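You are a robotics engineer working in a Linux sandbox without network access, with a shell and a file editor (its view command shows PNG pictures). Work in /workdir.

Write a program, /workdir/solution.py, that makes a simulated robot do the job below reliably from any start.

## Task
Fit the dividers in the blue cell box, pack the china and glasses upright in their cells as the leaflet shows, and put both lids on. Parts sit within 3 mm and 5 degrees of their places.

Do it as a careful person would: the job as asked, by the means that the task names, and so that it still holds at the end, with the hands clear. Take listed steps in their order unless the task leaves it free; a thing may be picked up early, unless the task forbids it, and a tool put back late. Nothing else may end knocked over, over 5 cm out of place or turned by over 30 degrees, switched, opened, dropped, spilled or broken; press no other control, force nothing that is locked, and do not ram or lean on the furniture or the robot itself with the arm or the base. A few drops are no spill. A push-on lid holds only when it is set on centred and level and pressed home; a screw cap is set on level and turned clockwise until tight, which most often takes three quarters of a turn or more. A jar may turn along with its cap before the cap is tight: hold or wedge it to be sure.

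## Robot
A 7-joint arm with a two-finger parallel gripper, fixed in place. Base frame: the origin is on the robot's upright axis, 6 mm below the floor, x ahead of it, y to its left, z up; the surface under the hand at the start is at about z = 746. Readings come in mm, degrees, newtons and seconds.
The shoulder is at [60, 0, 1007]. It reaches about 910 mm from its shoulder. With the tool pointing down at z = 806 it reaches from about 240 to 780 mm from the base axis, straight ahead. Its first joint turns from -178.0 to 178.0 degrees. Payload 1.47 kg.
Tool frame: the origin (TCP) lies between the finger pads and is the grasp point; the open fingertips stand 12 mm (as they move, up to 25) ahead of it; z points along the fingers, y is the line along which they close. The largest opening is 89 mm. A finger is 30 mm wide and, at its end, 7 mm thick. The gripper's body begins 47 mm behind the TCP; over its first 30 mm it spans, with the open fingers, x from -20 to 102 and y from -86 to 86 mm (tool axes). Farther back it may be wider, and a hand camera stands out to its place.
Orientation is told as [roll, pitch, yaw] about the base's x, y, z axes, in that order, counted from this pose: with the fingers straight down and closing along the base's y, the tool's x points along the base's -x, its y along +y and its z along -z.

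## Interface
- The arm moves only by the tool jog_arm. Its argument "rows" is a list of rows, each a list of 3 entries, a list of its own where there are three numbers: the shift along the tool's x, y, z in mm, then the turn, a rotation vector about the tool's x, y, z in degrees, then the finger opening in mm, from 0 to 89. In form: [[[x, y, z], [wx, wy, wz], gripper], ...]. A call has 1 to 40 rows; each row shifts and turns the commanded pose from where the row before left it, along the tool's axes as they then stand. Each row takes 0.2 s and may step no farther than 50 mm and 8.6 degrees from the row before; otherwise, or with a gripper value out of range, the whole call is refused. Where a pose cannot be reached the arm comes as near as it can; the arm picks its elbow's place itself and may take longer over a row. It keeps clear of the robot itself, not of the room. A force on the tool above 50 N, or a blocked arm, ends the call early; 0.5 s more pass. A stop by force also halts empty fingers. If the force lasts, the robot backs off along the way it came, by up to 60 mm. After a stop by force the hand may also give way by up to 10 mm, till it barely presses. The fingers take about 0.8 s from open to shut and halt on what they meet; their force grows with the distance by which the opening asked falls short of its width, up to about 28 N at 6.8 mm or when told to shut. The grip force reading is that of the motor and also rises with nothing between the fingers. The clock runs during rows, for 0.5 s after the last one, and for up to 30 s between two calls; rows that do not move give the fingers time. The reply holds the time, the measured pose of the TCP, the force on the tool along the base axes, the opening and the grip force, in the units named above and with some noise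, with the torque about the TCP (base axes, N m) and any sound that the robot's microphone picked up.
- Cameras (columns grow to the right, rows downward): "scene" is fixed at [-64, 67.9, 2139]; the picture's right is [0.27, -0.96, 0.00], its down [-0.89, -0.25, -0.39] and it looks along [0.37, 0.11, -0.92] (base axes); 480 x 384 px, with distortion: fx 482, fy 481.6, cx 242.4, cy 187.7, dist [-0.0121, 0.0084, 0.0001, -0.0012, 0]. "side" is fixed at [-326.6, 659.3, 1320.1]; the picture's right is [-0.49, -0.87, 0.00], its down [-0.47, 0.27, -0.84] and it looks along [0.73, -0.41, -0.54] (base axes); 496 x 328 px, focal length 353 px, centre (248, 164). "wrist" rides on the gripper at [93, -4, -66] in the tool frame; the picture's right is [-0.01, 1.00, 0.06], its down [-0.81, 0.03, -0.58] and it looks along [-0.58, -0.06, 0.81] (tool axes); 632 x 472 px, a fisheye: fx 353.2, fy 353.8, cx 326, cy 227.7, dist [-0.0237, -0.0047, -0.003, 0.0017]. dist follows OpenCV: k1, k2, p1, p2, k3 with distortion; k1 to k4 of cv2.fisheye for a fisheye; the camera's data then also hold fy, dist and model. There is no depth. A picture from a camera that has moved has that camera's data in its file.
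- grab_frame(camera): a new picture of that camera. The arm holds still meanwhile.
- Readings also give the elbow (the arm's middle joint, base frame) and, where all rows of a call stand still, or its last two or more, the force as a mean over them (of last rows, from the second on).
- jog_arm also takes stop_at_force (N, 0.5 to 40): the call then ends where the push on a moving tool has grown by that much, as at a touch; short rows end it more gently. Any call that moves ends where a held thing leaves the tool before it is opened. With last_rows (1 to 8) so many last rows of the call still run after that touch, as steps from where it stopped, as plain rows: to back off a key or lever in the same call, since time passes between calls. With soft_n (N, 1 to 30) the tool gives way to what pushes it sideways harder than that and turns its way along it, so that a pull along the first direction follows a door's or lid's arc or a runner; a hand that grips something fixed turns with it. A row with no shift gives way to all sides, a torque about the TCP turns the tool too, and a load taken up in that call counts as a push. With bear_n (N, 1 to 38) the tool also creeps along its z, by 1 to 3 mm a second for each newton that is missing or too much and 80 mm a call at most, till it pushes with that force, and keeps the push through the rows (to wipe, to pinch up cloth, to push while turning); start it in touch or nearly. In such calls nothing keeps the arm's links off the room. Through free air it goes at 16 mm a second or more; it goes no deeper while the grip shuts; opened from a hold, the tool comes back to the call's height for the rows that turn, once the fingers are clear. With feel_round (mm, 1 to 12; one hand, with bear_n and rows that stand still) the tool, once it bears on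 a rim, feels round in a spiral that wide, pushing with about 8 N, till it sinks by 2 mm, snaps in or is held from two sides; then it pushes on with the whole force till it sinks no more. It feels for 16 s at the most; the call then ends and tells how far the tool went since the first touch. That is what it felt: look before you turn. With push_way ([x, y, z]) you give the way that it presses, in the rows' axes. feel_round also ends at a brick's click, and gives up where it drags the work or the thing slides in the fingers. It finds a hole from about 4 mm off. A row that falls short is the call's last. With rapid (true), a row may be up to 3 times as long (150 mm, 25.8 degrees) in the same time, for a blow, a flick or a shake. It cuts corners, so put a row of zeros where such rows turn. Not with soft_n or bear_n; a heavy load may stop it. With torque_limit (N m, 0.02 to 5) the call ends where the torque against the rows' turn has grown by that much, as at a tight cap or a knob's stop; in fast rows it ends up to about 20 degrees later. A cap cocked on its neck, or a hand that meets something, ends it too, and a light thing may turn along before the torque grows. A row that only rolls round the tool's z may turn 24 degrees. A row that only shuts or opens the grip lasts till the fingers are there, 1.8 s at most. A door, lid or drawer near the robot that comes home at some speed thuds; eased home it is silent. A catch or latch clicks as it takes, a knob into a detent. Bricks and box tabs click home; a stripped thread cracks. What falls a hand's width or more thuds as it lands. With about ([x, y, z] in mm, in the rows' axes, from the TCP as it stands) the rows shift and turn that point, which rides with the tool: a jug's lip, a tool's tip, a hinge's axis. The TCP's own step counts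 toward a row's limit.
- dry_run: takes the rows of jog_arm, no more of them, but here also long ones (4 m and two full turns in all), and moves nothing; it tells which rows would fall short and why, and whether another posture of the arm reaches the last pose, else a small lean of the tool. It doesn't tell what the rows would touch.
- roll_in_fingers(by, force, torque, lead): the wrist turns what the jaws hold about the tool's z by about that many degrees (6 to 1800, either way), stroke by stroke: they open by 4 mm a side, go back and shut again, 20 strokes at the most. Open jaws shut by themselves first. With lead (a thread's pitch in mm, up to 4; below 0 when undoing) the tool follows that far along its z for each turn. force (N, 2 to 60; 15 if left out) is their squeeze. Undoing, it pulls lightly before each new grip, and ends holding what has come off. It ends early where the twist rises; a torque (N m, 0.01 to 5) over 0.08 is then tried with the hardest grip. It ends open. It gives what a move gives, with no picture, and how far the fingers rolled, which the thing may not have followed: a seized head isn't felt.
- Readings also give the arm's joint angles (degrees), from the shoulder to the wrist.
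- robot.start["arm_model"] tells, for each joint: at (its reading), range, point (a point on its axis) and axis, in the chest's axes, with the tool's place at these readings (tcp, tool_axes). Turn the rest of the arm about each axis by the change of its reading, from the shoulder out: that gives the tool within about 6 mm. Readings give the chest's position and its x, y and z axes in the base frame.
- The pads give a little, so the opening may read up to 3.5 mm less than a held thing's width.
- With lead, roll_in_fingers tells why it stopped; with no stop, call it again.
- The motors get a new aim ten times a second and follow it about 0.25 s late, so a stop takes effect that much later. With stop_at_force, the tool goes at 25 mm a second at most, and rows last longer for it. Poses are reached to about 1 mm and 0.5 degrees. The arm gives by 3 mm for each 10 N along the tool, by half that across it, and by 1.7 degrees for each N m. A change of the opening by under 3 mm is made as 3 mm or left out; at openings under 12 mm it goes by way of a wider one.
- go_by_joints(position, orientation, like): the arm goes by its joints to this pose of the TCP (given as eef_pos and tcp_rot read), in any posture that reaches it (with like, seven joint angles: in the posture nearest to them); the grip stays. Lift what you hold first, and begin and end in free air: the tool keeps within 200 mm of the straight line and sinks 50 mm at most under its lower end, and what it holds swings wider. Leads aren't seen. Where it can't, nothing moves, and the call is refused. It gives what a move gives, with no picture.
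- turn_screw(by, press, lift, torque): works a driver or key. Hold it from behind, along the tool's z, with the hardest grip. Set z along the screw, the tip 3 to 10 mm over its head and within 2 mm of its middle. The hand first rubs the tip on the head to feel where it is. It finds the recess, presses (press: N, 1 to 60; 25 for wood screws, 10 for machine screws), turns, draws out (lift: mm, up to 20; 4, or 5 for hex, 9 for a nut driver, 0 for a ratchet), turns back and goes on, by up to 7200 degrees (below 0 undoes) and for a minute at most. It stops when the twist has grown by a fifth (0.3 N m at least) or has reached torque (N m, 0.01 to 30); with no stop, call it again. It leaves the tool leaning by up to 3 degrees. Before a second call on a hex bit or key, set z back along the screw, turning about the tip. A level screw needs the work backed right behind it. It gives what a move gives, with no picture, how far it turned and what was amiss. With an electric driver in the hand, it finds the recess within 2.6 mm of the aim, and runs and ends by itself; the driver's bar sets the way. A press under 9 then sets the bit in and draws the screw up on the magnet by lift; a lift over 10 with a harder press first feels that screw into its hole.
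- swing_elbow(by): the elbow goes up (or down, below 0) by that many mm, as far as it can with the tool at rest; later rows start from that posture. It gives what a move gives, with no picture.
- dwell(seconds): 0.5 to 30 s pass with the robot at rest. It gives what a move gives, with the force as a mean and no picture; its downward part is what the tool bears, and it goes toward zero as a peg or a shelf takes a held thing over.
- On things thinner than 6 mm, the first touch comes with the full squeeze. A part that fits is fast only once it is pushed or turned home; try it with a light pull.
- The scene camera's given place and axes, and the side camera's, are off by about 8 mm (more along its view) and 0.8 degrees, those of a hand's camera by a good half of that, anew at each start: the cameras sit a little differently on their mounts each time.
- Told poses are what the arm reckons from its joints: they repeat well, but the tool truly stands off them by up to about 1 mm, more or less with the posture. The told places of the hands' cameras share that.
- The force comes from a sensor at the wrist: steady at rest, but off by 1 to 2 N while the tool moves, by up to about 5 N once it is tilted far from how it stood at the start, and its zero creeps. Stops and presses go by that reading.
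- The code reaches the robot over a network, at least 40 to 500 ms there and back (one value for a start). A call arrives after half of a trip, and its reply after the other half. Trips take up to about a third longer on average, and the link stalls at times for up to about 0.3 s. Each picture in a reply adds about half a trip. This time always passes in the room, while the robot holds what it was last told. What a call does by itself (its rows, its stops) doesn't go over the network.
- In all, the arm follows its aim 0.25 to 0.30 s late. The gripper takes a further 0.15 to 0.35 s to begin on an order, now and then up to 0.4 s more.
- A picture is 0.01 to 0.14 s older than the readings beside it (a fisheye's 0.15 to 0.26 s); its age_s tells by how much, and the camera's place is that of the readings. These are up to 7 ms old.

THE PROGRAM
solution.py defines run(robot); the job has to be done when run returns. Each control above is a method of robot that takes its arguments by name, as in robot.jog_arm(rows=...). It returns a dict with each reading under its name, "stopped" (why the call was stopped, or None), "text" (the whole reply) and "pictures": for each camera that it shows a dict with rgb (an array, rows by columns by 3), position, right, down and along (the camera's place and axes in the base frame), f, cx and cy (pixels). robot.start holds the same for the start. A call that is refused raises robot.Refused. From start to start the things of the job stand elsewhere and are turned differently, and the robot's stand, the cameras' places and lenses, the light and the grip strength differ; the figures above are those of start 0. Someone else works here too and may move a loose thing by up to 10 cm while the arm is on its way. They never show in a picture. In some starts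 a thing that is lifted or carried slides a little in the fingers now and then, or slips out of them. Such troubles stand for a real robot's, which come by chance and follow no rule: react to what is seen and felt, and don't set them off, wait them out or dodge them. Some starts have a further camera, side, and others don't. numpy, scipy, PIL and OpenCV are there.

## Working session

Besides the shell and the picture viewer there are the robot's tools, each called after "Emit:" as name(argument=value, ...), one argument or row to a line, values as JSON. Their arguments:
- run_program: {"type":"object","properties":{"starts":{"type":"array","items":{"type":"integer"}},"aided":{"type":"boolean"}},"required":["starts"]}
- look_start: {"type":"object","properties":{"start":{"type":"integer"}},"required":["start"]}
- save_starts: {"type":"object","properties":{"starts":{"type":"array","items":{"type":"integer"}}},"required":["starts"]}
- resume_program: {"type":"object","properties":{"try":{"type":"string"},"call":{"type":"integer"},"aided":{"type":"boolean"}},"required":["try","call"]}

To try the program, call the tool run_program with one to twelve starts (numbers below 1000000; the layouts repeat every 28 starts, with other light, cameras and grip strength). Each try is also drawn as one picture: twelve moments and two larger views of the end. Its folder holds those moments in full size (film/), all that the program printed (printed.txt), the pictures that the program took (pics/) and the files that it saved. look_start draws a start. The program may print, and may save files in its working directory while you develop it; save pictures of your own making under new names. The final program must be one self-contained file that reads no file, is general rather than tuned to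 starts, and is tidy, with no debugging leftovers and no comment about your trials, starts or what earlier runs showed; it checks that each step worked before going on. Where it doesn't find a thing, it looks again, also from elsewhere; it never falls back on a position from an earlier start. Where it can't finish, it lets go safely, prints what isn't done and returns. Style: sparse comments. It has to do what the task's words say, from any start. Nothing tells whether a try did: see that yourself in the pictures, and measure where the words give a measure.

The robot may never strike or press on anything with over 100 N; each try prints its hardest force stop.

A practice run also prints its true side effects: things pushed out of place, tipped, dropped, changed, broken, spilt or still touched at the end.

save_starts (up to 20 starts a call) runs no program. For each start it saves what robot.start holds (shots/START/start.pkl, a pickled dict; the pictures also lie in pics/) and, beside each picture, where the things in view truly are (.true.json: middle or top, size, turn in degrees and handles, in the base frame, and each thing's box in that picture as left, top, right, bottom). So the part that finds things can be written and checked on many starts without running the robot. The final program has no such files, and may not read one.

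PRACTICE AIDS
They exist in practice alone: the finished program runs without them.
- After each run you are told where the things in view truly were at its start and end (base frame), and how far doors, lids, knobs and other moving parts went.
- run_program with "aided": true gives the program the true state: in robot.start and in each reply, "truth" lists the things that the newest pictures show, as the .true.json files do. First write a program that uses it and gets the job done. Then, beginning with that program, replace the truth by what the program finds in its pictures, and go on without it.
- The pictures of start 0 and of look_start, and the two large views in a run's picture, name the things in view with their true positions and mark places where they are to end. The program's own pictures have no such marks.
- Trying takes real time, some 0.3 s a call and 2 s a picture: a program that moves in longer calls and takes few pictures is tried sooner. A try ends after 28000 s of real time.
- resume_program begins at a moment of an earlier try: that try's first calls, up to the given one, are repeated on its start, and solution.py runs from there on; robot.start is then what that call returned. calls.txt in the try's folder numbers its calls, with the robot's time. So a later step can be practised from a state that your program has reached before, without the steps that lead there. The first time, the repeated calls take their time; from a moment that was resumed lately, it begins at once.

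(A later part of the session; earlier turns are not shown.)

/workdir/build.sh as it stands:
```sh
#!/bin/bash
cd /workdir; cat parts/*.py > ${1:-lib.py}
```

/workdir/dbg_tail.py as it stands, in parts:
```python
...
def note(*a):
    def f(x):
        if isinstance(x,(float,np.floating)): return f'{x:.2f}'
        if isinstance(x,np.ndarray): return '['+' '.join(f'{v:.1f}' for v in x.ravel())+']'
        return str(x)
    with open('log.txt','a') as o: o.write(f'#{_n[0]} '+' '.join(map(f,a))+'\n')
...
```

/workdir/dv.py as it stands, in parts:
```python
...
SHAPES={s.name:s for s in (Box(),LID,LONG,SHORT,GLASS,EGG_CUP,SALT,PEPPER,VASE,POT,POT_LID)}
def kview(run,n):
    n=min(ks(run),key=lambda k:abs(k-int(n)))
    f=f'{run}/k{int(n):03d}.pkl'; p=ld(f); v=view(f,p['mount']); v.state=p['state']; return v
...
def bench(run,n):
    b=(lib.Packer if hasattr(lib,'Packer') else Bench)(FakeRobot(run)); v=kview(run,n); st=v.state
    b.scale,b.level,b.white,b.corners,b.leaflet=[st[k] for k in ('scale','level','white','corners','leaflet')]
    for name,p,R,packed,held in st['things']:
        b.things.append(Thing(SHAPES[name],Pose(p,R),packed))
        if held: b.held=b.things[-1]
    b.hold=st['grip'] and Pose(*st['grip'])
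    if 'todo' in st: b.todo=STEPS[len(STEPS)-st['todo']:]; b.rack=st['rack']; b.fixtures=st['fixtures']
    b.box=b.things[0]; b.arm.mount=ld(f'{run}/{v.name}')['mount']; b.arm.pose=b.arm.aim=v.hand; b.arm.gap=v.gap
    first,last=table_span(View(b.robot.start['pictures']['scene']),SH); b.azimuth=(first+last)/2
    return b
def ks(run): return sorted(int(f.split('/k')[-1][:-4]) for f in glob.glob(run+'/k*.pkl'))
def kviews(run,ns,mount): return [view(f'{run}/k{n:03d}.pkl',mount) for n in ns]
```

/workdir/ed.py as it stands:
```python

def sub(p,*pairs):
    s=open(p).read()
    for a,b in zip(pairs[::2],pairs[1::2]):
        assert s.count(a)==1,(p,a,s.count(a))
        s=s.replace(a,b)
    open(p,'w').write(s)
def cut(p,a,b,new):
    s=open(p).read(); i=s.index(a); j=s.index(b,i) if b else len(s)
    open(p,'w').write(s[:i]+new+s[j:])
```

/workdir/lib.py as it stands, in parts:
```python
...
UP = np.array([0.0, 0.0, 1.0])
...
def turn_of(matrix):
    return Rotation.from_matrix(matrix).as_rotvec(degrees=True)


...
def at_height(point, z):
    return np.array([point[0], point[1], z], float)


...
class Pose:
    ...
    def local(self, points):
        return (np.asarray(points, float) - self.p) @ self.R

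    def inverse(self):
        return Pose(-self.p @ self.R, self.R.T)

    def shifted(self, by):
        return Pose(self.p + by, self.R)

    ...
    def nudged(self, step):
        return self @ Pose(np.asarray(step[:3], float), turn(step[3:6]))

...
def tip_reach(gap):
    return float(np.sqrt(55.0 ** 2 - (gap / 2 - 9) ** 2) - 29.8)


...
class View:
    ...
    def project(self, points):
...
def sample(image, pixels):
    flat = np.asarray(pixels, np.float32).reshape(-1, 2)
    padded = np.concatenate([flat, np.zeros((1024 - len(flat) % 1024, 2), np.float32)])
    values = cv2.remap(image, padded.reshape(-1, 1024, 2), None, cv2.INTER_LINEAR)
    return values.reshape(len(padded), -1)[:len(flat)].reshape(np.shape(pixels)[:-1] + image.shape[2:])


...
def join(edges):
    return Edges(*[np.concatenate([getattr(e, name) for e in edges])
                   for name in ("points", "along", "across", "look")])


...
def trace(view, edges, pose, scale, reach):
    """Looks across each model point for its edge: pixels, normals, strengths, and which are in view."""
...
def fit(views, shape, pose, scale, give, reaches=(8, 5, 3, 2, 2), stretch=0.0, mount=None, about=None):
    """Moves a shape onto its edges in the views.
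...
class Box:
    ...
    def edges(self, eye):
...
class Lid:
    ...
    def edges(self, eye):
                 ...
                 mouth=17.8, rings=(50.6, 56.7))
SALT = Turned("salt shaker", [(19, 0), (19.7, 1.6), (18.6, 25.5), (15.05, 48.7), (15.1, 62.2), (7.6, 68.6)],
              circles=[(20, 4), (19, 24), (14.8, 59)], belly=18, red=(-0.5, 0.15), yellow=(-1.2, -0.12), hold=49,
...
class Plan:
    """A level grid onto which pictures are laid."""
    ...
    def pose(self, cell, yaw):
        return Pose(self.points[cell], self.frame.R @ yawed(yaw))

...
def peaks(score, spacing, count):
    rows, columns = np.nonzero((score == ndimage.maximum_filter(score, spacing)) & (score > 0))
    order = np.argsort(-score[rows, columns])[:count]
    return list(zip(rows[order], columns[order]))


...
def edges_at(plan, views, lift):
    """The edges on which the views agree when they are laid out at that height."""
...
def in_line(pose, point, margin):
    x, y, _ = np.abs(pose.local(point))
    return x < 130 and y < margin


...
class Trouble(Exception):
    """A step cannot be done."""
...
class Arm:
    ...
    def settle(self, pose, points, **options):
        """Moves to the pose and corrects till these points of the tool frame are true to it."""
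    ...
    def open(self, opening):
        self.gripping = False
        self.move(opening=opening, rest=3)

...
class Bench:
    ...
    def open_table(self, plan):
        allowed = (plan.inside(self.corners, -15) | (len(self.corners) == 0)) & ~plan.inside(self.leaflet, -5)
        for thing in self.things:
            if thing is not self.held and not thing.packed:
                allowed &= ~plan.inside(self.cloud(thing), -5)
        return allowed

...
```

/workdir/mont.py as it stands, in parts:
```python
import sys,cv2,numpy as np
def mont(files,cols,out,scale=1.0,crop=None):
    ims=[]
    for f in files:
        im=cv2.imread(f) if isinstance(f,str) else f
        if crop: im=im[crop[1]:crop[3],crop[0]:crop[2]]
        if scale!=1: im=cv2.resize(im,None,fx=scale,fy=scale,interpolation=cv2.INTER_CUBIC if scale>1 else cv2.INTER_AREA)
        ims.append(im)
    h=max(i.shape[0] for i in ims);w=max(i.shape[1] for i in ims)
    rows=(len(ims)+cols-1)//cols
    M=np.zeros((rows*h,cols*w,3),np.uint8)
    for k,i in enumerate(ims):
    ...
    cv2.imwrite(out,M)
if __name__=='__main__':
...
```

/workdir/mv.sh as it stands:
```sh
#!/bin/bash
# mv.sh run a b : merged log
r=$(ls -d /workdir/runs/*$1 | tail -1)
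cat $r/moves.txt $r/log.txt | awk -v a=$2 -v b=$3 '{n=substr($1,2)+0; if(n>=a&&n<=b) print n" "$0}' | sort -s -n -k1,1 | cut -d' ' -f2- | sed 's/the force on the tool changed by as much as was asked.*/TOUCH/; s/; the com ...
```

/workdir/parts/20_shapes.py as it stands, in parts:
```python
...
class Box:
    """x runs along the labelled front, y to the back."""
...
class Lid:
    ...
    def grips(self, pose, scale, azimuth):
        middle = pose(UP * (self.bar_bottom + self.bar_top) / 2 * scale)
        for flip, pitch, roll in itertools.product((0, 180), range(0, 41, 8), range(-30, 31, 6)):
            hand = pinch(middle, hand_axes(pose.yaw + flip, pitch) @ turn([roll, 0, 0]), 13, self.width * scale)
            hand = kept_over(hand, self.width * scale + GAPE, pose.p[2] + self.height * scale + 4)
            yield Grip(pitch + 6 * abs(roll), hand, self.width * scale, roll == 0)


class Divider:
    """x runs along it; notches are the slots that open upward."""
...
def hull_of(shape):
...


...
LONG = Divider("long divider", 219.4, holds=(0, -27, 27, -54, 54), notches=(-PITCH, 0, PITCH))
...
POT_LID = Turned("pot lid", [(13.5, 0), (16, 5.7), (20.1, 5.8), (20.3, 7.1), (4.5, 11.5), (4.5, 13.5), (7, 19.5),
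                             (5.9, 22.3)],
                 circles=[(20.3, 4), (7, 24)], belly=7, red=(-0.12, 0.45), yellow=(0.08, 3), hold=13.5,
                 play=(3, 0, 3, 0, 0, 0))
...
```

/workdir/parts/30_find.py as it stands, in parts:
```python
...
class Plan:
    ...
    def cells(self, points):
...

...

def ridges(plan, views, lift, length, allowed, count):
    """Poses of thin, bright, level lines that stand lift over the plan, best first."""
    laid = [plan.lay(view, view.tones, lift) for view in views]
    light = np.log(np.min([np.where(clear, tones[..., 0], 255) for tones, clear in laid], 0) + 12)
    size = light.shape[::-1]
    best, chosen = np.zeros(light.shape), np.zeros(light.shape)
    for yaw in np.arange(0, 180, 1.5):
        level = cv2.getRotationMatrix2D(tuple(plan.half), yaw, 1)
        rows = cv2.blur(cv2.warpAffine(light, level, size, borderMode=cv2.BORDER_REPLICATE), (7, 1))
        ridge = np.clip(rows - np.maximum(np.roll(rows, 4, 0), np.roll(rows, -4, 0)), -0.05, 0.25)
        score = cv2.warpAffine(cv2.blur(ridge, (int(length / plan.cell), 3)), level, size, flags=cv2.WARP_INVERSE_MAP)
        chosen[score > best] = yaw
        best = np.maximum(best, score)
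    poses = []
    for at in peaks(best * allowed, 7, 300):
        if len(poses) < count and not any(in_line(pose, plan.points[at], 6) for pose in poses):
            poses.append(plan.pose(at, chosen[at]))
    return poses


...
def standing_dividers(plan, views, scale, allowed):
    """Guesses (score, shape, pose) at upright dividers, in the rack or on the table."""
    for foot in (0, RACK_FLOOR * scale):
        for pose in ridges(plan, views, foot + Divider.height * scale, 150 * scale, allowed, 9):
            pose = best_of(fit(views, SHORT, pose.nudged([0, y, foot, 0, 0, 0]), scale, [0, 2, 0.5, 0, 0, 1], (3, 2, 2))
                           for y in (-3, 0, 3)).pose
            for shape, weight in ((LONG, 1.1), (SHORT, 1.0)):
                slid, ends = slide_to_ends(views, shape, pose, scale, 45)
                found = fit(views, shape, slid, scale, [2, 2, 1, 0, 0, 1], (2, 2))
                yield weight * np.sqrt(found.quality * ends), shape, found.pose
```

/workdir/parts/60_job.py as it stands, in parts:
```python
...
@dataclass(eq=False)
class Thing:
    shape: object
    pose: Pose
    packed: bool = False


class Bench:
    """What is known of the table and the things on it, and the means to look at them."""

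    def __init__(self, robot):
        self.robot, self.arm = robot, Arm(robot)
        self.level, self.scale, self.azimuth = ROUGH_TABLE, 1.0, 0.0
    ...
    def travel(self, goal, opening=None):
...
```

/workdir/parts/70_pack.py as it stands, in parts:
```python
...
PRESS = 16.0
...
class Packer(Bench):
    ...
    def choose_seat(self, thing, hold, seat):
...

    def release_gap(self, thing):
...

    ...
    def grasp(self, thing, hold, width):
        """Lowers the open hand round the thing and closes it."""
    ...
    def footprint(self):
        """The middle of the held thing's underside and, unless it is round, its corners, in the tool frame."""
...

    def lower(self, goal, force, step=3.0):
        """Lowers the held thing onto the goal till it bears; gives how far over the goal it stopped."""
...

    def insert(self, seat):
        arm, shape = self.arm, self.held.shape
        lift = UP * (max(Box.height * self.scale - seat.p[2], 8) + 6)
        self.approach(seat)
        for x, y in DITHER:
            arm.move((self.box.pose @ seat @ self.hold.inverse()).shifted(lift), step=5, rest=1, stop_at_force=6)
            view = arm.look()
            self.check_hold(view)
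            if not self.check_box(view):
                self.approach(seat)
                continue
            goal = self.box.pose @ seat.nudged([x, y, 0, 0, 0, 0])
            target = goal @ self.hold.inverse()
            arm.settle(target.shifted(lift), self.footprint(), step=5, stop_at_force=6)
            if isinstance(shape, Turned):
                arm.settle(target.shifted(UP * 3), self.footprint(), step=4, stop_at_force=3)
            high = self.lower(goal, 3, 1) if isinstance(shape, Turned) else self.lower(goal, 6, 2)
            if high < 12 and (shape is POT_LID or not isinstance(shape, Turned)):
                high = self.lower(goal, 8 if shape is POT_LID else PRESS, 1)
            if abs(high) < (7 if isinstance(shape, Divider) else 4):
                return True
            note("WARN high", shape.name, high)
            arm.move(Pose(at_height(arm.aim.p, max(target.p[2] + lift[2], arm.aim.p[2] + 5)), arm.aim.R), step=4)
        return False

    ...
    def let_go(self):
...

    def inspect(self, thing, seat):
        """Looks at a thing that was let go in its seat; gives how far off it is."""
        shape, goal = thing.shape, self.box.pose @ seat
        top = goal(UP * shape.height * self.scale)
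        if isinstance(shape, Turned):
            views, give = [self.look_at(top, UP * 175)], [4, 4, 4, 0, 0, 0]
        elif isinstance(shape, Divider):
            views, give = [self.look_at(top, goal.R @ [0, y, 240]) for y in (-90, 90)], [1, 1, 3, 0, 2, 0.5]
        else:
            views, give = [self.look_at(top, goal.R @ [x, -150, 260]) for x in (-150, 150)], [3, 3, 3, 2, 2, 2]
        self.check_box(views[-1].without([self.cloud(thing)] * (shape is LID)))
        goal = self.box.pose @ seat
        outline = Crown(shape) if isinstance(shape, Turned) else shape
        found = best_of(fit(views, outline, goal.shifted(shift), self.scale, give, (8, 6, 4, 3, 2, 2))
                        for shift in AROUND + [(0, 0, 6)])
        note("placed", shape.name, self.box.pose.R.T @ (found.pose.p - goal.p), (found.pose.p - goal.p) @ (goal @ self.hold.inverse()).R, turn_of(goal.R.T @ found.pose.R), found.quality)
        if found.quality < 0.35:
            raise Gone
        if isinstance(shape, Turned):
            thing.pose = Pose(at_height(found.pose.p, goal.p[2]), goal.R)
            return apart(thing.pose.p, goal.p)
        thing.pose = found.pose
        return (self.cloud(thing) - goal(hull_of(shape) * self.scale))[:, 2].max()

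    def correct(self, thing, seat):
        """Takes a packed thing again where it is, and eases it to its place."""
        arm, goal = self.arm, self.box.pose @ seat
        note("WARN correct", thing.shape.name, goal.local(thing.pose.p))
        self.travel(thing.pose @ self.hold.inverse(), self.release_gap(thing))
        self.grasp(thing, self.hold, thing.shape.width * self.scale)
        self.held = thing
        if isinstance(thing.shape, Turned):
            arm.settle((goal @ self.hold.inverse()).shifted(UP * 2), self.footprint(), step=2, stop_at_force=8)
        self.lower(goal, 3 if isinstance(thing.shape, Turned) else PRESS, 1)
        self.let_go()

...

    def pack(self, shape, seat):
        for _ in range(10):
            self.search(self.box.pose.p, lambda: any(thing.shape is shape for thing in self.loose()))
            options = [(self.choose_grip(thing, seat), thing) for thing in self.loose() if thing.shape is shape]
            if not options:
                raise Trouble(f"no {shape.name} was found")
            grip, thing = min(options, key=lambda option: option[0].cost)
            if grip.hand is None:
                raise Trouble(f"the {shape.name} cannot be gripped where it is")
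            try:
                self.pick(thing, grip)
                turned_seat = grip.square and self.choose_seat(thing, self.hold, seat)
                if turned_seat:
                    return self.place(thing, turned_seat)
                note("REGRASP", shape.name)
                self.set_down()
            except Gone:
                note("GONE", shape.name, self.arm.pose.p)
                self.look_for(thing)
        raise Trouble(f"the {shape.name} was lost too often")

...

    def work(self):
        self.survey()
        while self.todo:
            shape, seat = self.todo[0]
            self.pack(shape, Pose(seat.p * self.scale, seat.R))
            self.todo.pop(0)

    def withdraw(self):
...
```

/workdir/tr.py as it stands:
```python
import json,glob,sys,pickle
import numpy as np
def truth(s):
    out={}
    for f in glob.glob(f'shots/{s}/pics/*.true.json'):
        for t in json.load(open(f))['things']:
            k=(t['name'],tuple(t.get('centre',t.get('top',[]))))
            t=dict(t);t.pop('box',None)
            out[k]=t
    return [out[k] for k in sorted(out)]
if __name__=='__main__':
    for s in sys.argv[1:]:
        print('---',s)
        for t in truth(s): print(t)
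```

```bash
cd /workdir && f(){ ./mv.sh $1 $2 $3 170 | sed 's/q=.*\]//; s/ t=[0-9.]*//; s/gf=[0-9.]*//' | cut -c1-140; }; f 016_start35 130 151;  grep "placed.*divider" runs/016_start35/log.txt | cut -c1-60; f 016_start42 452 478 | grep -E "closed|hold|lower|placed"
```

```text
#130 [632.7,-107.2,907.3] [0.1,0.1,129.8] F=[-0.2,0.1,-0.4] T=[-0.01,-0.01,0.0] gap=4.0    
#131 hold short divider [0.0 0.3 0.0] [-0.0 -0.0 0.2] 0.67 0.57 4.00
#132 [548.4,164.5,908.2] [-0.1,0.1,-90.5] F=[0.4,-0.1,-0.1] T=[0.01,0.06,0.0] gap=4.0    
#133 [549.6,163.5,908.1] [-0.2,0.1,-90.6] F=[0.4,-0.2,0.1] T=[0.02,0.08,0.0] gap=4.0    
#134 hold short divider [-0.0 -0.0 -0.0] [0.0 -0.0 -0.2] 0.68 0.68 4.00
#134 box [-0.0 -0.4 0.0] 0.01 0.94 0.92
#135 [550.3,164.4,907.1] [0.3,-0.2,-91.1] F=[0.5,0.3,0.1] T=[-0.05,0.09,0.0] gap=4.0    
#136 [550.2,164.5,908.3] [0.3,-0.2,-91.1] F=[0.3,0.1,0.3] T=[-0.02,0.04,0.0] gap=4.0    
#137 [549.8,164.1,851.6] [0.2,0,-90.9] F=[0.3,0.4,-0.3] T=[-0.05,0.06,0.01] gap=4.0    
#138 hold short divider [-0.0 0.2 0.0] [0.0 -0.0 -0.1] 0.68 0.69 4.00
#138 box [0.2 0.0 0.2] 0.00 0.92 0.84
#139 [549.9,164.2,851.8] [0.2,0,-90.9] F=[0.3,0.3,-0.1] T=[-0.05,0.05,0.0] gap=4.0    
#140 [550,165.3,841.2] [0.3,0,-90.8] F=[0.4,0.5,0.7] T=[0.04,0.07,0.0] gap=4.0   row 9: TOUCH
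#140 lowered 6 [-0.1 1.1 37.8] [0.4 0.5 0.7] True
#140 WARN high short divider 37.85
#141 [550.2,164.3,852.3] [-0.1,0.3,-90.8] F=[0.4,-0.2,0.1] T=[0.03,0.07,0.0] gap=4.0    
#142 [550.7,163.8,852.0] [-0.1,0.3,-91.3] F=[0.5,-0.1,0.0] T=[0.01,0.08,0.0] gap=4.0    
#143 hold short divider [-0.0 0.3 0.0] [0.0 0.0 -0.2] 0.82 0.85 4.00
#143 box [-0.0 -1.2 -0.2] 0.00 0.93 0.82
#144 [549.8,163,852.0] [0.3,0,-91.3] F=[0.6,-0.1,0.3] T=[0.01,0.1,-0.01] gap=4.0    
#145 [550,162.7,803.6] [0.2,0,-91.3] F=[0.3,0.2,1.1] T=[-0.1,0.09,0.0] gap=4.0   row 27: TOUCH
#145 lowered 6 [0.2 -0.3 0.4] [0.3 0.2 1.1] True
#146 [550.3,163,803.5] [0.5,0,-91.4] F=[0,-0.6,1.6] T=[0.04,0.17,-0.03] gap=4.0   row 11: TOUCH
#146 lowered 16.00 [0.5 -0.0 0.3] [0.0 -0.6 1.6] True
#147 [549.8,162.2,803.5] [-0.2,-0.1,-91.4] F=[0.5,0.1,0.2] T=[-0.03,0.09,0.0] gap=14.0    
#148 [549.6,162.9,828.5] [-0.2,-0.1,-91.4] F=[0.4,0.1,0.0] T=[-0.01,0.08,0.0] gap=14.0    
#149 [549.1,162.4,880.7] [0.1,0,-91.4] F=[0.5,0,-0.1] T=[-0.01,0.09,0.0] gap=14.0    
#150 [507,110.6,959.8] [0.2,10.1,-47.5] F=[0.8,-0.1,0.0] T=[0.01,0.13,0.02] gap=88.4    
#151 [508,110,959.9] [0.2,10.1,-47.6] F=[0.9,0,0.1] T=[0,0.14,0.01] gap=88.4    
#90 placed long divider [0.2 0.6 -0.7] [0.2 -0.6 0.7] [0.0 -
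#120 placed long divider [0.9 0.4 0.3] [0.9 -0.4 -0.3] [-0.0
#155 placed short divider [-0.1 -1.1 0.1] [-1.1 -0.1 -0.1] [
#186 placed short divider [0.0 -3.5 -0.4] [-3.5 0.0 0.4] [-0
#218 placed short divider [0.2 -1.0 0.3] [-1.0 0.2 -0.3] [0.
#458 closed 38.90 42.84 [-0.1 -0.1 72.7] [0.0 0.0 72.6] [-0.1 0.0 0.3]
#460 hold egg cup [1.0 0.5 -0.6] [-0.5 0.2 0.0] 0.83 0.94 38.90
#463 hold egg cup [1.7 -0.1 -5.9] [0.1 0.6 -0.0] 0.32 0.85 38.90
#467 hold egg cup [-0.4 0.3 0.1] [-0.3 -0.1 -0.0] 0.88 0.89 38.90
#472 lowered 3 [0.6 0.5 1.3] [0.3 0.0 0.1] True
#478 placed egg cup [-0.8 0.3 -0.4] [-0.7 -0.4 0.4] [0.0 0.0 0.0] 0.97
```

```bash
cd /workdir && cat zm.py; cat t31.py
```

```text
from dv import *
# zm.py cols zoom run:n:x:y:half[:o]
ims=[];k=float(sys.argv[2])
for a in sys.argv[3:]:
    r,n,x,y,h,*o=a.split(':'); run=sorted(glob.glob('runs/*'+r))[-1]; v=kview(run,n); x,y,h=int(x),int(y),int(h)
    im=overlay(v,k) if o else up(bgr(v),k)
    im=cv2.copyMakeBorder(im,*[int(h*k)]*4,cv2.BORDER_CONSTANT)
    ims.append((255*(im[int(y*k):int((y+2*h)*k),int(x*k):int((x+2*h)*k)]/255.)**.7).astype(np.uint8))
mont(ims,int(sys.argv[1]),'v/m1.png')
from dv import *
import re,collections
def vecs(l): return [np.array(x.split(),float) for x in re.findall(r'\[([-\d. ]+)\]',l)]
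D=collections.defaultdict(list)
for run in sys.argv[1:]:
    mv={}
    for l in open(run+'/moves.txt'):
        a=re.findall(r'\[([-\d., ]+)\]',l); mv[int(l.split()[0][1:])]=Pose(np.array(eval(a[0])),rot_of(eval(a[1])))
    S=[]
    for l in open(run+'/log.txt'):
        w=l.split(); n=int(w[0][1:])
        if w[1]=='grip': S=[]; ok=True
        if w[1]=='sight': S.append(vecs(l)[0]); first=S[0]-vecs(l)[1] if len(S)==1 else first
        if w[1]=='closed': H=mv[n-1]; hold=vecs(l)[0]
        if w[1] in('SLID','WARN'): ok=False
        if w[1]=='lowered': rel=mv[n+1]; high=vecs(l)[0][2]
        if w[1]=='placed' and ok and 'divider' not in l and 'box' not in l:
            name=l.split('placed ')[1].split(' [')[0]
            b=bench(run,min(k for k in ks(run) if k>n)); t=min((t for t in b.things if t.packed and t.shape.name==name),key=lambda t:apart(t.pose.p,rel.p))
            true=rel.local(t.pose.p)
            D[name].append([true[0]-H.local(p)[0] for p in [first]+S]+[true[0]-hold[0],true[1]-hold[1],true[1],high])
for k,v in D.items(): print(k,len(v),np.mean(v,0),np.std(v,0))
```

```bash
cd /workdir && python3 zm.py 3 2.6 016_start40:517:330:300:100 016_start40:517:330:300:100:o 016_start40:489:330:300:100:o 016_start39:470:330:300:100 016_start39:470:330:300:100:o 016_start40:512:330:300:100:o
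```

```text
(no output)
```

View /workdir/v/m1.png

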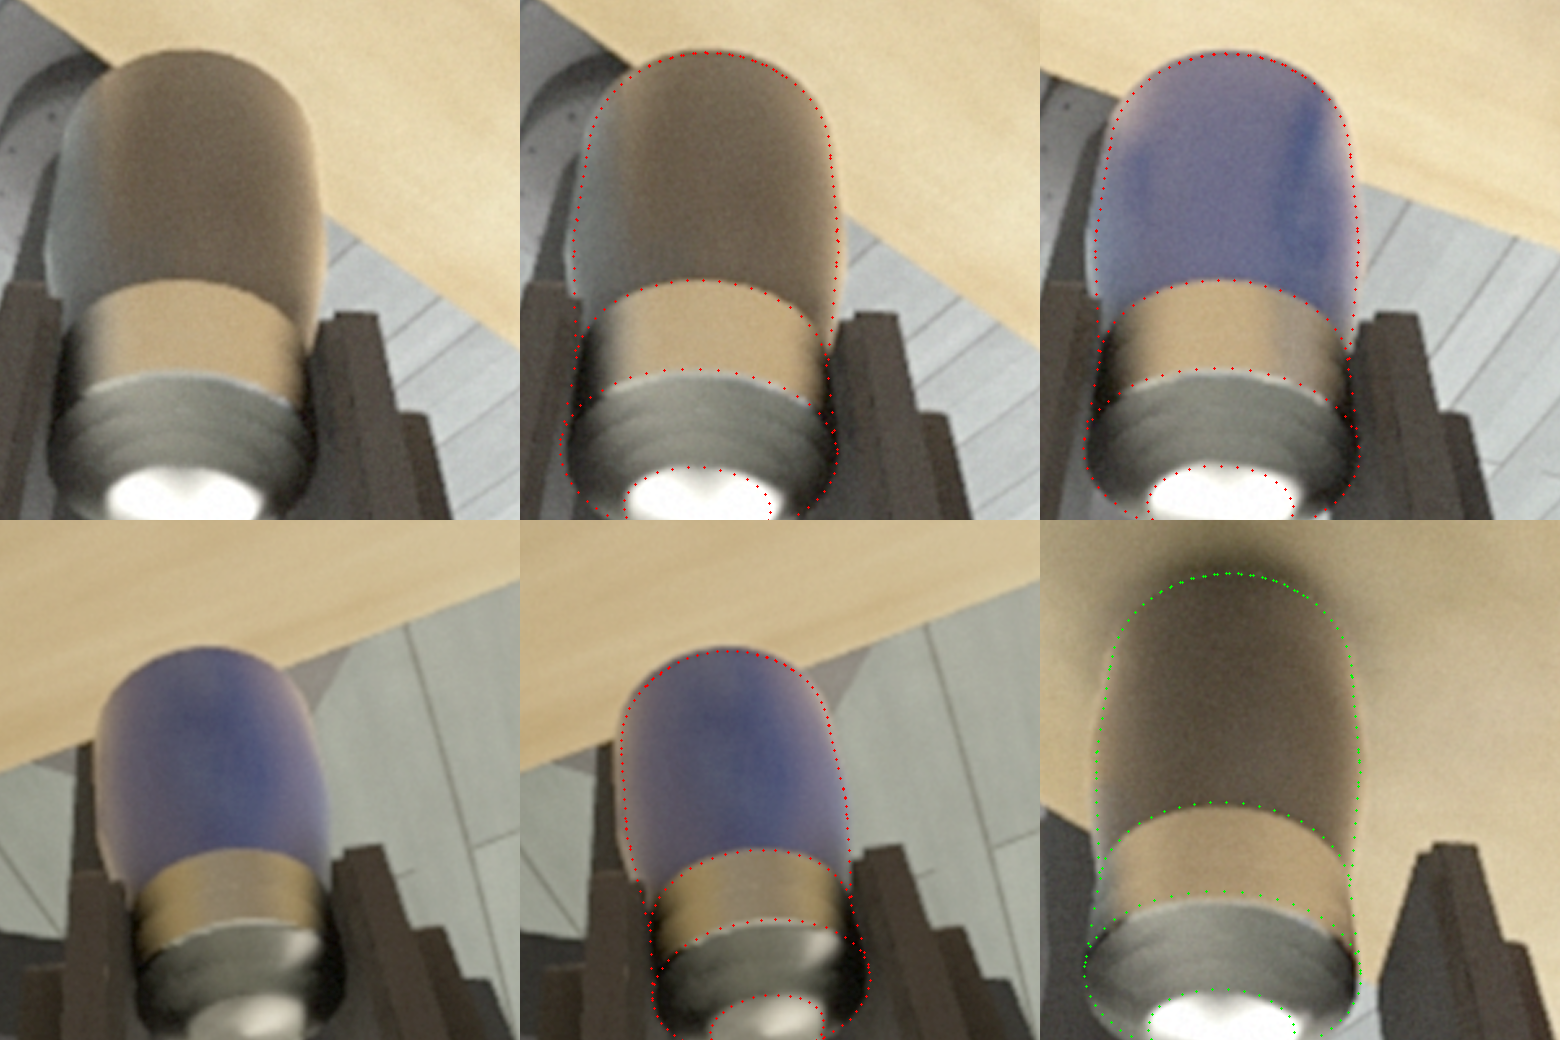

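```bash
cd /workdir && cat > t34.py <<'E'
from dv import *
import re
names=sys.argv[1].split(',')
shape=SHAPES[names[0]]
D=[]
for run in sorted(glob.glob('runs/01[56]*')):
    cur=[];bad=False
    for l in open(run+'/log.txt'):
        w=l.split(); n=int(w[0][1:])
        if w[1]=='grip': cur=[]
        if w[1]=='hold' and any(' '+x+' [' in l for x in names): cur.append(n)
        if w[1]=='placed' and cur:
            V=[kview(run,k) for k in cur[:2]]; H=Pose(*V[0].state['grip'])
            for v in V: D.append([v,v.hand@H,v.state['scale']])
            cur=[]
print(len(D))
def refit(sh):
    q=[]
    for d in D:
        f=fit([d[0]],sh,d[1],d[2],[1,1,0,0,0,0],(4,3,2,2)); d[1]=f.pose; q.append(f.quality)
    return np.array(q)
def bias(sh):
    B=[]
    for v,P,s in D:
        pads=v.hand.nudged([0,0,tip_reach(v.gap)-8,0,0,0])
        f=fit([v],sh,P,s,sh.play,(10,7,4,3,2,2),about=pads); B.append(np.r_[(f.pose.p-P.p)@v.hand.R,f.quality])
    print('bias',np.median(B,0),np.std(B,0))
q=refit(shape); D=[d for d,x in zip(D,q) if x>0.35][:40]; print(np.median(q)); bias(shape)
if len(sys.argv)>2: shape=replace(shape,profile=eval(sys.argv[2]))
def make(x):
    n=len(shape.profile); prof=np.c_[x[:n],x[n:2*n]]
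    rings=tuple(prof[list(shape.profile[:,1]).index(z),1] if z in shape.profile[:,1] else z for z in shape.rings)
    return replace(shape,profile=prof,rings=rings)
def score(sh):
    t=0
    for v,P,s in D:
        e=sh.edges(P.local(v.pose.p)/s); px,nm,st,vis=trace(v,e,P,s,3)
        m=np.sum((v.project(P(e.points*s))-px)*nm,-1); t+=np.sum(st*np.exp(-.5*(m/1.2)**2))/vis.sum()
    return t/len(D)
x=shape.profile.T.ravel().copy(); n=len(shape.profile)
if len(sys.argv)>2:
  for st in (.4,.3,.2,.1):
    best=score(make(x))
    for k in range(2*n):
        if k==n: continue
        for sg in (1,-1):
            while True:
                y=x.copy(); y[k]+=sg*st*(2 if k>n else 1)
                if np.any(np.diff(y[n:])<=.05): break
                s=score(make(y))
                if s>best+1e-3: best,x=s,y
                else: break
    q=refit(make(x)); print(best,np.median(q),make(x).profile.round(1).tolist())
  bias(make(x))
E
(python3 t34.py "salt shaker,pepper shaker" "[(19,0),(19.9,1.6),(19.8,13),(19.3,25.5),(17.8,37),(15.05,48.7),(15.1,62.2),(7.8,68.6)]" > /tmp/a.txt &  for n in glass "egg cup" vase pot "pot lid"; do echo $n; python3 t34.py "$n"; done; wait; cat /tmp/a.txt)
```

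```text
glass
72
0.7456642077467044
bias [-0.08 -0.01 -0.12  0.8 ] [0.22 0.14 0.23 0.07]
egg cup
70
0.7892175556918984
bias [ 1.   -0.11 -0.65  0.89] [0.48 0.2  0.29 0.04]
vase
16
0.6096980410859993
bias [ 0.72 -0.12 -0.78  0.71] [0.43 0.39 0.81 0.06]
pot
16
0.9092064582463966
bias [ 0.31  0.03 -0.1   0.93] [0.37 0.17 0.21 0.03]
pot lid
16
0.6796683329091653
bias [ 0.3  -0.   -0.44  0.7 ] [0.4  0.   0.62 0.07]
32
0.6155125381891309
bias [ 1.3  -0.24 -1.21  0.75] [0.61 0.39 0.84 0.06]
0.7440203153093693 0.7964782827224846 [[19.8, 0.0], [20.3, 1.6], [19.8, 13.0], [19.3, 25.5], [17.8, 37.0], [15.0, 48.7], [15.1, 62.2], [7.8, 68.6]]
0.8314573081916249 0.8000147634640632 [[19.8, 0.0], [20.3, 1.0], [19.8, 13.0], [19.3, 25.5], [17.8, 37.0], [15.0, 48.7], [15.4, 62.2], [7.8, 68.6]]
0.8391341626525988 0.8003429031934184 [[19.8, 0.0], [20.3, 1.0], [19.8, 13.0], [19.5, 25.5], [17.8, 37.0], [15.2, 48.7], [15.4, 62.2], [7.6, 68.6]]
0.847363256232341 0.8125634443856424 [[19.9, 0.0], [20.3, 1.0], [19.8, 13.0], [19.5, 25.5], [17.8, 37.0], [15.2, 48.7], [15.4, 62.2], [7.6, 68.6]]
bias [ 0.15 -0.04 -0.13  0.85] [0.37 0.17 0.45 0.05]
```

```bash
cd /workdir && (python3 t34.py "egg cup" "[(19.2, 0), (19.2, 0.8), (9, 5), (7.5, 8), (7.5, 17), (11, 22), (17.3, 29.6),(19.7, 41.8), (20.4, 60.1)]" > /tmp/a.txt & python3 t34.py vase "[(14.2, 0), (19.1, 12.6), (18.9, 29.7), (9.6, 49.5), (9.2, 67), (12.4, 74.5)]" | tail -2; python3 t34.py "pot lid" "[(13.5, 0), (16, 5.7), (20.1, 5.8), (20.3, 7.1), (4.5, 11.5), (4.5, 13.5), (7, 19.5),(5.9, 22.3)]" | tail -2; wait; tail -2 /tmp/a.txt)
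```

```text
0.7428945465282882 0.7104872547046192 [[14.2, 0.0], [19.6, 12.6], [19.1, 30.1], [9.8, 50.5], [9.6, 67.8], [12.4, 74.7]]
bias [ 0.02 -0.03 -0.19  0.74] [0.4  0.11 0.64 0.08]
0.7861764273505736 0.7892578501428501 [[13.5, 0.0], [16.0, 5.7], [20.1, 5.8], [20.1, 7.9], [4.5, 11.5], [4.5, 13.5], [7.4, 19.5], [6.8, 22.3]]
bias [ 0.02 -0.   -0.02  0.79] [0.36 0.   0.54 0.05]
0.8834057736854138 0.8610254116163676 [[19.6, 0.0], [19.2, 0.8], [9.0, 5.0], [7.5, 8.0], [7.5, 17.0], [11.0, 22.0], [17.7, 29.6], [19.7, 40.2], [20.4, 60.1]]
bias [ 0.38 -0.07 -0.27  0.89] [0.46 0.19 0.28 0.03]
```

```bash
cd /workdir && python3 - <<'E'
from ed import *
p='parts/20_shapes.py'
sub(p,'''[(19.2, 0), (19.2, 0.8), (9, 5), (7.5, 8), (7.5, 17), (11, 22), (17.3, 29.6),
                             (19.7, 41.8), (20.4, 60.1)]''','''[(19.5, 0), (19.4, 0.8), (9, 5), (7.5, 8), (7.5, 17), (11, 22), (17.7, 29.6),
                             (19.7, 40.2), (20.5, 60.1)]''',
'''[(19, 0), (19.7, 1.6), (18.6, 25.5), (15.05, 48.7), (15.1, 62.2), (7.6, 68.6)],''','''[(19.9, 0), (20.3, 1), (19.5, 25.5), (17.8, 37), (15.2, 48.7), (15.4, 62.2), (7.6, 68.6)],''',
'[(14.2, 0), (19.1, 12.6), (18.9, 29.7), (9.6, 49.5), (9.2, 67), (12.4, 74.5)]','[(14.2, 0), (19.6, 12.6), (19.1, 30.1), (9.8, 50.5), (9.6, 67.8), (12.4, 74.7)]',
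'''(20.3, 7.1), (4.5, 11.5), (4.5, 13.5), (7, 19.5),
                             (5.9, 22.3)]''','''(20.2, 7.9), (4.5, 11.5), (4.5, 13.5), (7.4, 19.5),
                             (6.8, 22.3)]''')
E
./build.sh; cat > t35.py <<'E'
from dv import *
import lib
def lines(plan, views, lift, length, allowed, count):
    field = edges_at(plan, views, lift)
    size = field.shape[::-1]
    best, chosen = np.zeros(field.shape), np.zeros(field.shape)
    for yaw in np.arange(0, 180, 1.5):
        level = cv2.getRotationMatrix2D(tuple(plan.half), yaw, 1)
        rows = cv2.warpAffine(-(field * np.exp(-2j * np.radians(yaw))).real, level, size)
        score = cv2.warpAffine(cv2.blur(rows, (int(length / plan.cell), 5)), level, size, flags=cv2.WARP_INVERSE_MAP)
        chosen[score > best] = yaw
        best = np.maximum(best, score)
    poses = []
    for at in peaks(best * allowed, 7, 300):
        if len(poses) < count and not any(in_line(pose, plan.points[at], 6) for pose in poses):
            poses.append(plan.pose(at, chosen[at]))
    return poses
for run in sorted(glob.glob('runs/01[456]*')):
    L=[l for l in open(run+'/log.txt') if 'found' in l and 'divider' in l]
    n=int(L[0].split()[0][1:]); K=[k for k in ks(run) if k<=n][-3:]
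    b=bench(run,n); V=kviews(run,K,b.arm.mount)
    T=[np.array(l.split('[')[1].split(']')[0].split(),float) for l in L if float(l.split()[-1])>.7]
    if run.endswith('36'): T.append(np.array([654.5,38.6,753.9]))
    plan=Plan(at_height(V[1].pose.p,b.level),240,1); out=[]
    for f in (ridges,lines):
        t=time.time(); P=f(plan,V,48*b.scale,150*b.scale,b.open_table(plan),30)
        out.append(sorted(next((i for i,p in enumerate(P) if abs(p.local(x)[1])<4.5 and abs(p.local(x)[0])<45),99) for x in T))
    print(run,out,round(time.time()-t,1))
E
python3 t35.py
```

```text
runs/014_start30 [[0, 1, 2, 3, 7], [0, 1, 4, 6, 7]] 0.3
runs/014_start33 [[0, 1, 2, 3, 4], [0, 2, 4, 5, 7]] 0.3
runs/015_start34 [[0, 1, 2, 3, 4], [0, 1, 2, 6, 7]] 0.3
runs/015_start37 [[0, 1, 2, 3, 4], [0, 1, 2, 4, 5]] 0.4
runs/015_start41 [[0, 1, 2, 3, 4], [0, 1, 2, 4, 6]] 0.4
runs/015_start43 [[0, 1, 2, 3, 5], [0, 1, 2, 6, 7]] 0.3
runs/016_start35 [[0, 1, 2, 3, 4], [0, 1, 2, 5, 6]] 0.3
runs/016_start36 [[0, 1, 2, 3, 99], [0, 1, 2, 4, 6]] 0.3
runs/016_start38 [[0, 1, 2, 3, 4], [0, 1, 2, 3, 5]] 0.3
runs/016_start39 [[0, 1, 2, 3, 4], [0, 1, 2, 5, 6]] 0.3
runs/016_start40 [[0, 1, 2, 3, 9], [0, 1, 3, 5, 6]] 0.3
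runs/016_start42 [[0, 1, 2, 3, 4], [0, 1, 2, 4, 5]] 0.4
```

```bash
cd /workdir && grep -B1 -H "left the tool" runs/*/moves.txt | sed 's/runs\///; s/\/moves.txt//; s/T=\[[^]]*\]//; s/q=\[[^]]*\]//' | cut -c1-170; for r in runs/01[56]*; do echo $r; grep -iE "side eff|dropp|tipp|pushed|hardest" $r/*.txt | grep -v -E "moves|log.txt" | cut -c1-200; done; ls runs/016_start39 | grep -v "^k"
```

```text
012_start30-#172 t=274.4 [344.3, 493.9, 818.1] [0.0, 0.0, -120.0] F=[0.4, -0.5, -0.2]  gap=36.4 gf=26.0   
012_start30:#174 t=276.5 [342.9, 494.1, 909.2] [0.0, 0.1, -120.0] F=[0.4, -0.5, -0.4]  gap=16.3 gf=2.3  stopped in row 6: the held thing left the tool; the commanded pose
--
012_start30-#439 t=669.9 [200.6, 474.7, 806.5] [-0.2, -0.3, -106.6] F=[0.3, -0.8, -0.2]  gap=42.2 gf=25.4   
012_start30:#441 t=672.0 [200.3, 474.6, 890.9] [-0.1, -0.1, -106.6] F=[0.5, -0.9, -0.2]  gap=29.2 gf=1.2  stopped in row 6: the held thing left the tool; the commanded po
--
012_start32-#106 t=167.2 [673.5, 81.3, 787.6] [0.2, 0.0, 148.4] F=[0.3, 0.0, 0.3]  gap=3.6 gf=25.7   
012_start32:#108 t=168.8 [672.9, 81.3, 865.4] [0.2, 0.0, 148.4] F=[0.4, 0.0, 0.3]  gap=0.0 gf=22.5  stopped in row 2: the held thing left the tool; the commanded pose is 
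--
012_start33-#219 t=305.8 [69.7, 635.2, 813.3] [0.0, 0.0, -90.8] F=[0.0, -0.1, -0.0]  gap=33.7 gf=28.2   
012_start33:#221 t=307.7 [70.4, 634.3, 913.9] [0.1, 0.0, -90.8] F=[0.2, -0.3, -0.3]  gap=0.0 gf=20.1  stopped in row 6: the held thing left the tool; the commanded pose i
--
012_start33-#460 t=619.6 [758.8, 313.5, 822.0] [0.0, 32.1, -99.9] F=[0.7, -0.5, -1.0]  gap=15.2 gf=27.7   
012_start33:#462 t=621.5 [759.5, 313.3, 899.5] [0.1, 31.9, -99.9] F=[0.7, -0.4, -1.1]  gap=0.0 gf=22.9  stopped in row 5: the held thing left the tool; the commanded pose
--
016_start36-#239 t=445.1 [529.5, 439.7, 796.2] [-0.1, 0.1, 87.3] F=[-0.8, 1.2, -0.6]  gap=3.5 gf=25.7   
016_start36:#241 t=448.0 [529.7, 439.5, 841.8] [-0.2, 0.1, 87.3] F=[-0.5, 1.1, -0.7]  gap=0.0 gf=20.6  stopped in row 10: the held thing left the tool; the commanded pose
--
016_start42-#486 t=850.3 [161.6, 520.6, 806.6] [0.2, 0.1, -100.7] F=[-0.0, 0.0, 0.4]  gap=30.8 gf=28.1   
016_start42:#488 t=852.3 [161.7, 521.4, 834.2] [0.3, 0.2, -100.7] F=[0.1, 0.2, 0.2]  gap=0.0 gf=22.4  stopped in row 6: the held thing left the tool; the commanded pose i
runs/015_start34
runs/015_start37
runs/015_start41
runs/015_start43
runs/016_start35
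runs/016_start36
runs/016_start38
runs/016_start39
runs/016_start40
runs/016_start42
calls.txt
film
film.png
log.txt
moves.txt
pics
printed.txt
solution.py
start.pkl
```

```bash
cd /workdir && python3 - <<'E'
from ed import *
p='parts/30_find.py'
cut(p,'def ridges(','        chosen[score > best] = yaw\n        best = np.maximum(best, score)\n    poses = []','''def strips(plan, views, lift, length, allowed, count):
    """Poses of thin, straight, level strips that stand lift over the plan, best first."""
    field = edges_at(plan, views, lift)
    size = field.shape[::-1]
    best, chosen = np.zeros(field.shape), np.zeros(field.shape)
    for yaw in np.arange(0, 180, 1.5):
        level = cv2.getRotationMatrix2D(tuple(plan.half), yaw, 1)
        rows = cv2.warpAffine(-(field * np.exp(-2j * np.radians(yaw))).real, level, size)
        score = cv2.warpAffine(cv2.blur(rows, (int(length / plan.cell), 5)), level, size, flags=cv2.WARP_INVERSE_MAP)
''')
sub(p,'ridges(plan, views, foot + Divider.height * scale, 150 * scale, allowed, 9)','strips(plan, views, foot + Divider.height * scale, 150 * scale, allowed, 14)',
'(LONG, 1.1)','(LONG, 1.15)',
'''                yield weight * np.sqrt(found.quality * ends), shape, found.pose
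''','''                if sample(np.float32(allowed), plan.cells(found.pose(hull_of(shape) * scale))).mean() > 0.85:
                    yield weight * (found.quality * ends) ** 0.8, shape, found.pose
''')
sub('parts/20_shapes.py','range(-30, 31, 6)','range(-48, 49, 6)')
sub('parts/60_job.py','''class Thing:
    shape: object
    pose: Pose
    packed: bool = False
''','''class Thing:
    """A packed thing has a seat, its pose in the box's frame, and the hold by which it was put there."""
    shape: object
    pose: Pose
    seat: Pose = None
    hold: Pose = None

    @property
    def packed(self):
        return self.seat is not None
''')
p='parts/70_pack.py'
sub(p,'''    def inspect(self, thing, seat):
        """Looks at a thing that was let go in its seat; gives how far off it is."""
        shape, goal = thing.shape, self.box.pose @ seat
''','''    def inspect(self, thing):
        """Looks at a packed thing; gives how far it is off its place."""
        shape, goal = thing.shape, self.box.pose @ thing.seat
''','''        goal = self.box.pose @ seat
        outline''','''        goal = self.box.pose @ thing.seat
        outline''','(goal @ self.hold.inverse()).R, turn_of(goal.R.T','(goal @ thing.hold.inverse()).R, turn_of(goal.R.T')
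cut(p,'    def correct(','    def pack(','''    def correct(self, thing):
        """Takes a packed thing again where it is, and eases it to its place."""
        arm, hold = self.arm, thing.hold
        goal = self.box.pose @ (self.choose_seat(thing, hold, thing.seat) or thing.seat)
        note("WARN correct", thing.shape.name, goal.local(thing.pose.p))
        thing.pose = Pose(thing.pose.p, goal.R)
        self.travel(thing.pose @ hold.inverse(), self.release_gap(thing))
        self.grasp(thing, hold, thing.shape.width * self.scale)
        self.held, self.hold = thing, hold
        if isinstance(thing.shape, Turned):
            arm.settle((goal @ hold.inverse()).shifted(UP * 2), self.footprint(), step=2, stop_at_force=8)
        self.lower(goal, 3 if isinstance(thing.shape, Turned) else PRESS, 1)
        self.let_go()

    def true_up(self, thing, limits=(1.8, 2.0, 2.2)):
        for limit in limits:
            if self.inspect(thing) < limit:
                return
            try:
                self.correct(thing)
            except Gone:
                note("WARN correct failed")
                self.held = None
        if self.inspect(thing) > 3:
            print(f"The {thing.shape.name} may be more than 3 mm off its place.")

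    def place(self, thing, seat):
        if not self.insert(seat):
            raise Trouble(f"the {thing.shape.name} does not go into its place")
        self.let_go()
        thing.seat, thing.hold, self.box.shape = seat, self.hold, Box(open_grooves=False)
        self.true_up(thing)

''')
sub(p,'''            shape, seat = self.todo[0]
''','''            shape, seat = self.todo[0]
            if shape is POT_LID:
                self.review()
''','''    def work(self):''','''    def review(self):
        """Makes sure that the china still stands as it was packed."""
        for thing in self.things:
            if thing.packed and isinstance(thing.shape, Turned):
                self.true_up(thing, (2.1, 2.2))

    def work(self):''')
sub('dv.py','Thing(SHAPES[name],Pose(p,R),packed)','Thing(SHAPES[name],Pose(p,R),Pose(p,R) if packed else None)')
E
./mk.sh; cat > t36.py <<'E'
from dv import *
for run in sorted(glob.glob('runs/01[456]*')):
  L=[l for l in open(run+'/log.txt') if 'found' in l and 'divider' in l]
  for n in sorted({int(l.split()[0][1:]) for l in L}):
    K=[k for k in ks(run) if k<=n][-3:]
    b=bench(run,n); V=kviews(run,K,b.arm.mount)
    plan=Plan(at_height(V[1].pose.p,b.level),240,1)
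    t=time.time()
    G=sorted(standing_dividers(plan,V,b.scale,b.open_table(plan)),key=lambda g:-g[0])
    got=[]
    for sc,sh,p in G:
        if not any(in_line(q,p.p,11) for _,_,q in got): got.append((sc,sh,p))
    print(run[-7:],n,round(time.time()-t,1),' '.join(f'{sc:.2f}{sh.name[0]}{p.p[2]-b.level:.0f}' for sc,sh,p in got[:7]))
E
python3 t36.py
```

```text
start30 55 1.9 0.81s6 0.79l6 0.72l6 0.65s6 0.62s6 0.21s6 0.20s6
start33 58 1.9 0.88l7 0.81s7 0.80s1 0.80l7 0.72s7 0.14s0 0.13s-0
start34 55 1.9 0.82l6 0.73s6 0.73s6 0.70l6 0.67s6 0.22s6 0.15s0
start37 55 2.1 0.83l7 0.77l7 0.73s7 0.72s7 0.68s7 0.18s-0 0.16s1
start41 57 2.0 0.81l6 0.81s6 0.73s6 0.70s6 0.67l0 0.16s0 0.15s-0
start43 55 1.8 0.81l6 0.75l6 0.71s6 0.70s6 0.68s6 0.14s-0 0.11s0
start35 57 1.8 0.83l7 0.80s7 0.74s6 0.71l7 0.69s6 0.17l-1 0.17s6
start36 55 2.0 0.80l6 0.80l6 0.75s6 0.68s6 0.67s6 0.13s6 0.10s0
start36 77 1.8 0.13s5 0.11l-1 0.08s6 0.06s0
start36 218 1.9 0.18s6 0.17l-0 0.15l6 0.11s-1 0.09s-1 0.07l0 0.07s6
start36 230 1.8 0.11l-0
start36 254 1.8 0.12s6 0.06s0 0.05s-0
start36 272 1.7 0.14s-0 0.13s6 0.02s6 0.00l0
start38 55 1.9 0.79l6 0.78s6 0.76s6 0.74l1 0.71s6 0.23s6 0.14s0
start39 55 1.8 0.80l6 0.76s6 0.73s7 0.70l6 0.64s6 0.13s5 0.13s5
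start40 55 1.8 0.75s8 0.72l7 0.69l7 0.64s7 0.64s7 0.18s7 0.14s-0
start40 75 1.7 0.16s6 0.11s0 0.10s-0
start40 181 1.9 0.72s7 0.15l-1 0.09s-1 0.08s7 0.08s6 0.08s7 0.07l7
start42 57 1.9 0.83l6 0.82l6 0.76s7 0.73s7 0.65s7 0.17s6 0.14l6
```

```bash
cd /workdir && cat > t37.py <<'E'
from dv import *
for run,n in (('runs/014_start33',58),('runs/015_start41',57),('runs/016_start38',55)):
    K=[k for k in ks(run) if k<=n][-3:]
    b=bench(run,n); V=kviews(run,K,b.arm.mount)
    plan=Plan(at_height(V[1].pose.p,b.level),240,1)
    G=sorted(standing_dividers(plan,V,b.scale,b.open_table(plan)),key=lambda g:-g[0])
    F=G[0][2]
    print(run,[F.local(v.pose.p).round() for v in V])
    print(' '.join(f'{sc:.2f}{sh.name[0]}z{p.p[2]-b.level:.1f}y{F.local(p.p)[1]:.1f}' for sc,sh,p in G[:14]))
    print([round(F.local(p.p)[1],1) for p in strips(plan,V,48*b.scale,150*b.scale,b.open_table(plan),14)])
E
python3 t37.py
```

```text
runs/014_start33 [array([  8., 115., 280.]), array([  6., -14., 281.]), array([   4., -149.,  280.])]
0.88lz6.7y0.0 0.81sz6.8y-25.1 0.80sz0.6y73.1 0.80lz7.0y-50.1 0.72sz6.5y25.1 0.55sz6.8y-0.0 0.52sz-0.4y-25.3 0.50sz7.0y-50.1 0.39sz-0.7y26.3 0.38lz-0.2y-51.1 0.38lz-0.5y0.4 0.35sz5.0y73.8 0.33sz-0.5y0.4 0.27lz6.8y-25.1
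[np.float64(23.0), np.float64(-100.9), np.float64(-25.2), np.float64(-91.6), np.float64(71.9), np.float64(-2.9), np.float64(-273.0), np.float64(-49.1), np.float64(-241.6), np.float64(-271.3), np.float64(-61.6), np.float64(-37.2), np.float64(-106.8), np.float64(-15.2)]
runs/015_start41 [array([  6., 114., 285.]), array([  5., -19., 288.]), array([   6., -156.,  285.])]
0.81lz6.2y0.0 0.81sz6.1y-25.3 0.73sz6.1y25.3 0.70sz6.1y50.7 0.67lz0.3y-68.9 0.48sz-1.1y-25.4 0.47sz6.1y0.0 0.42sz0.2y-67.5 0.35sz-1.2y26.7 0.34lz-1.2y0.6 0.30sz-1.2y52.7 0.28sz-1.2y0.6 0.26lz6.1y-25.2 0.22lz6.1y50.5
[np.float64(-25.3), np.float64(24.4), np.float64(49.4), np.float64(-75.9), np.float64(-3.1), np.float64(-101.5), np.float64(-64.6), np.float64(-93.8), np.float64(-233.8), np.float64(36.7), np.float64(-13.2), np.float64(12.1), np.float64(-43.7), np.float64(-114.0)]
runs/016_start38 [array([  5., 123., 295.]), array([  6., -11., 298.]), array([   5., -149.,  296.])]
0.79lz6.4y0.0 0.78sz6.4y25.0 0.76sz6.5y-25.1 0.74lz0.7y-63.6 0.71sz6.3y50.2 0.50sz6.4y-0.0 0.50sz0.7y-64.2 0.48sz-1.1y-25.5 0.42sz-1.2y26.0 0.39sz-1.1y52.0 0.38lz-1.2y0.2 0.31sz-1.2y0.2 0.25sz6.4y-60.2 0.25lz6.5y-25.1
[np.float64(49.4), np.float64(24.7), np.float64(-23.4), np.float64(-3.3), np.float64(-67.8), np.float64(-61.2), np.float64(-179.7), np.float64(-82.9), np.float64(-152.4), np.float64(-13.7), np.float64(-11.9), np.float64(12.8), np.float64(37.4), np.float64(-72.5)]
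```

```bash
cd /workdir && grep -h "found.*divider" runs/015_start41/log.txt runs/016_start38/log.txt runs/014_start33/log.txt; python3 zm.py 3 1.8 015_start41:54:320:160:140 016_start38:52:320:160:140 014_start33:55:320:160:140
```

```text
#57 found long divider [563.6 19.7 755.4] 129.83 0.00 0.90
#57 found short divider [582.9 36.2 755.4] 130.16 0.00 0.84
#57 found short divider [524.8 -12.7 755.3] 130.19 0.00 0.79
#57 found long divider [614.4 66.4 749.5] 132.74 0.00 0.78
#57 found short divider [544.1 3.7 755.3] 130.15 0.00 0.78
#55 found long divider [617.1 202.2 746.6] 134.27 0.00 0.86
#55 found short divider [599.0 184.8 746.6] 134.25 0.00 0.85
#55 found long divider [658.6 250.7 740.9] 135.54 0.00 0.82
#55 found short divider [634.9 219.8 746.7] 134.24 0.00 0.81
#55 found short divider [580.9 167.3 746.5] 134.34 0.00 0.81
#58 found long divider [519.0 114.5 738.6] 137.70 0.00 0.94
#58 found long divider [552.7 151.5 738.9] 137.68 0.00 0.88
#58 found short divider [535.8 133.1 738.7] 137.69 0.00 0.87
#58 found short divider [459.7 69.6 732.5] 126.47 0.00 0.87
#58 found short divider [501.9 96.1 738.4] 137.68 0.00 0.82
```

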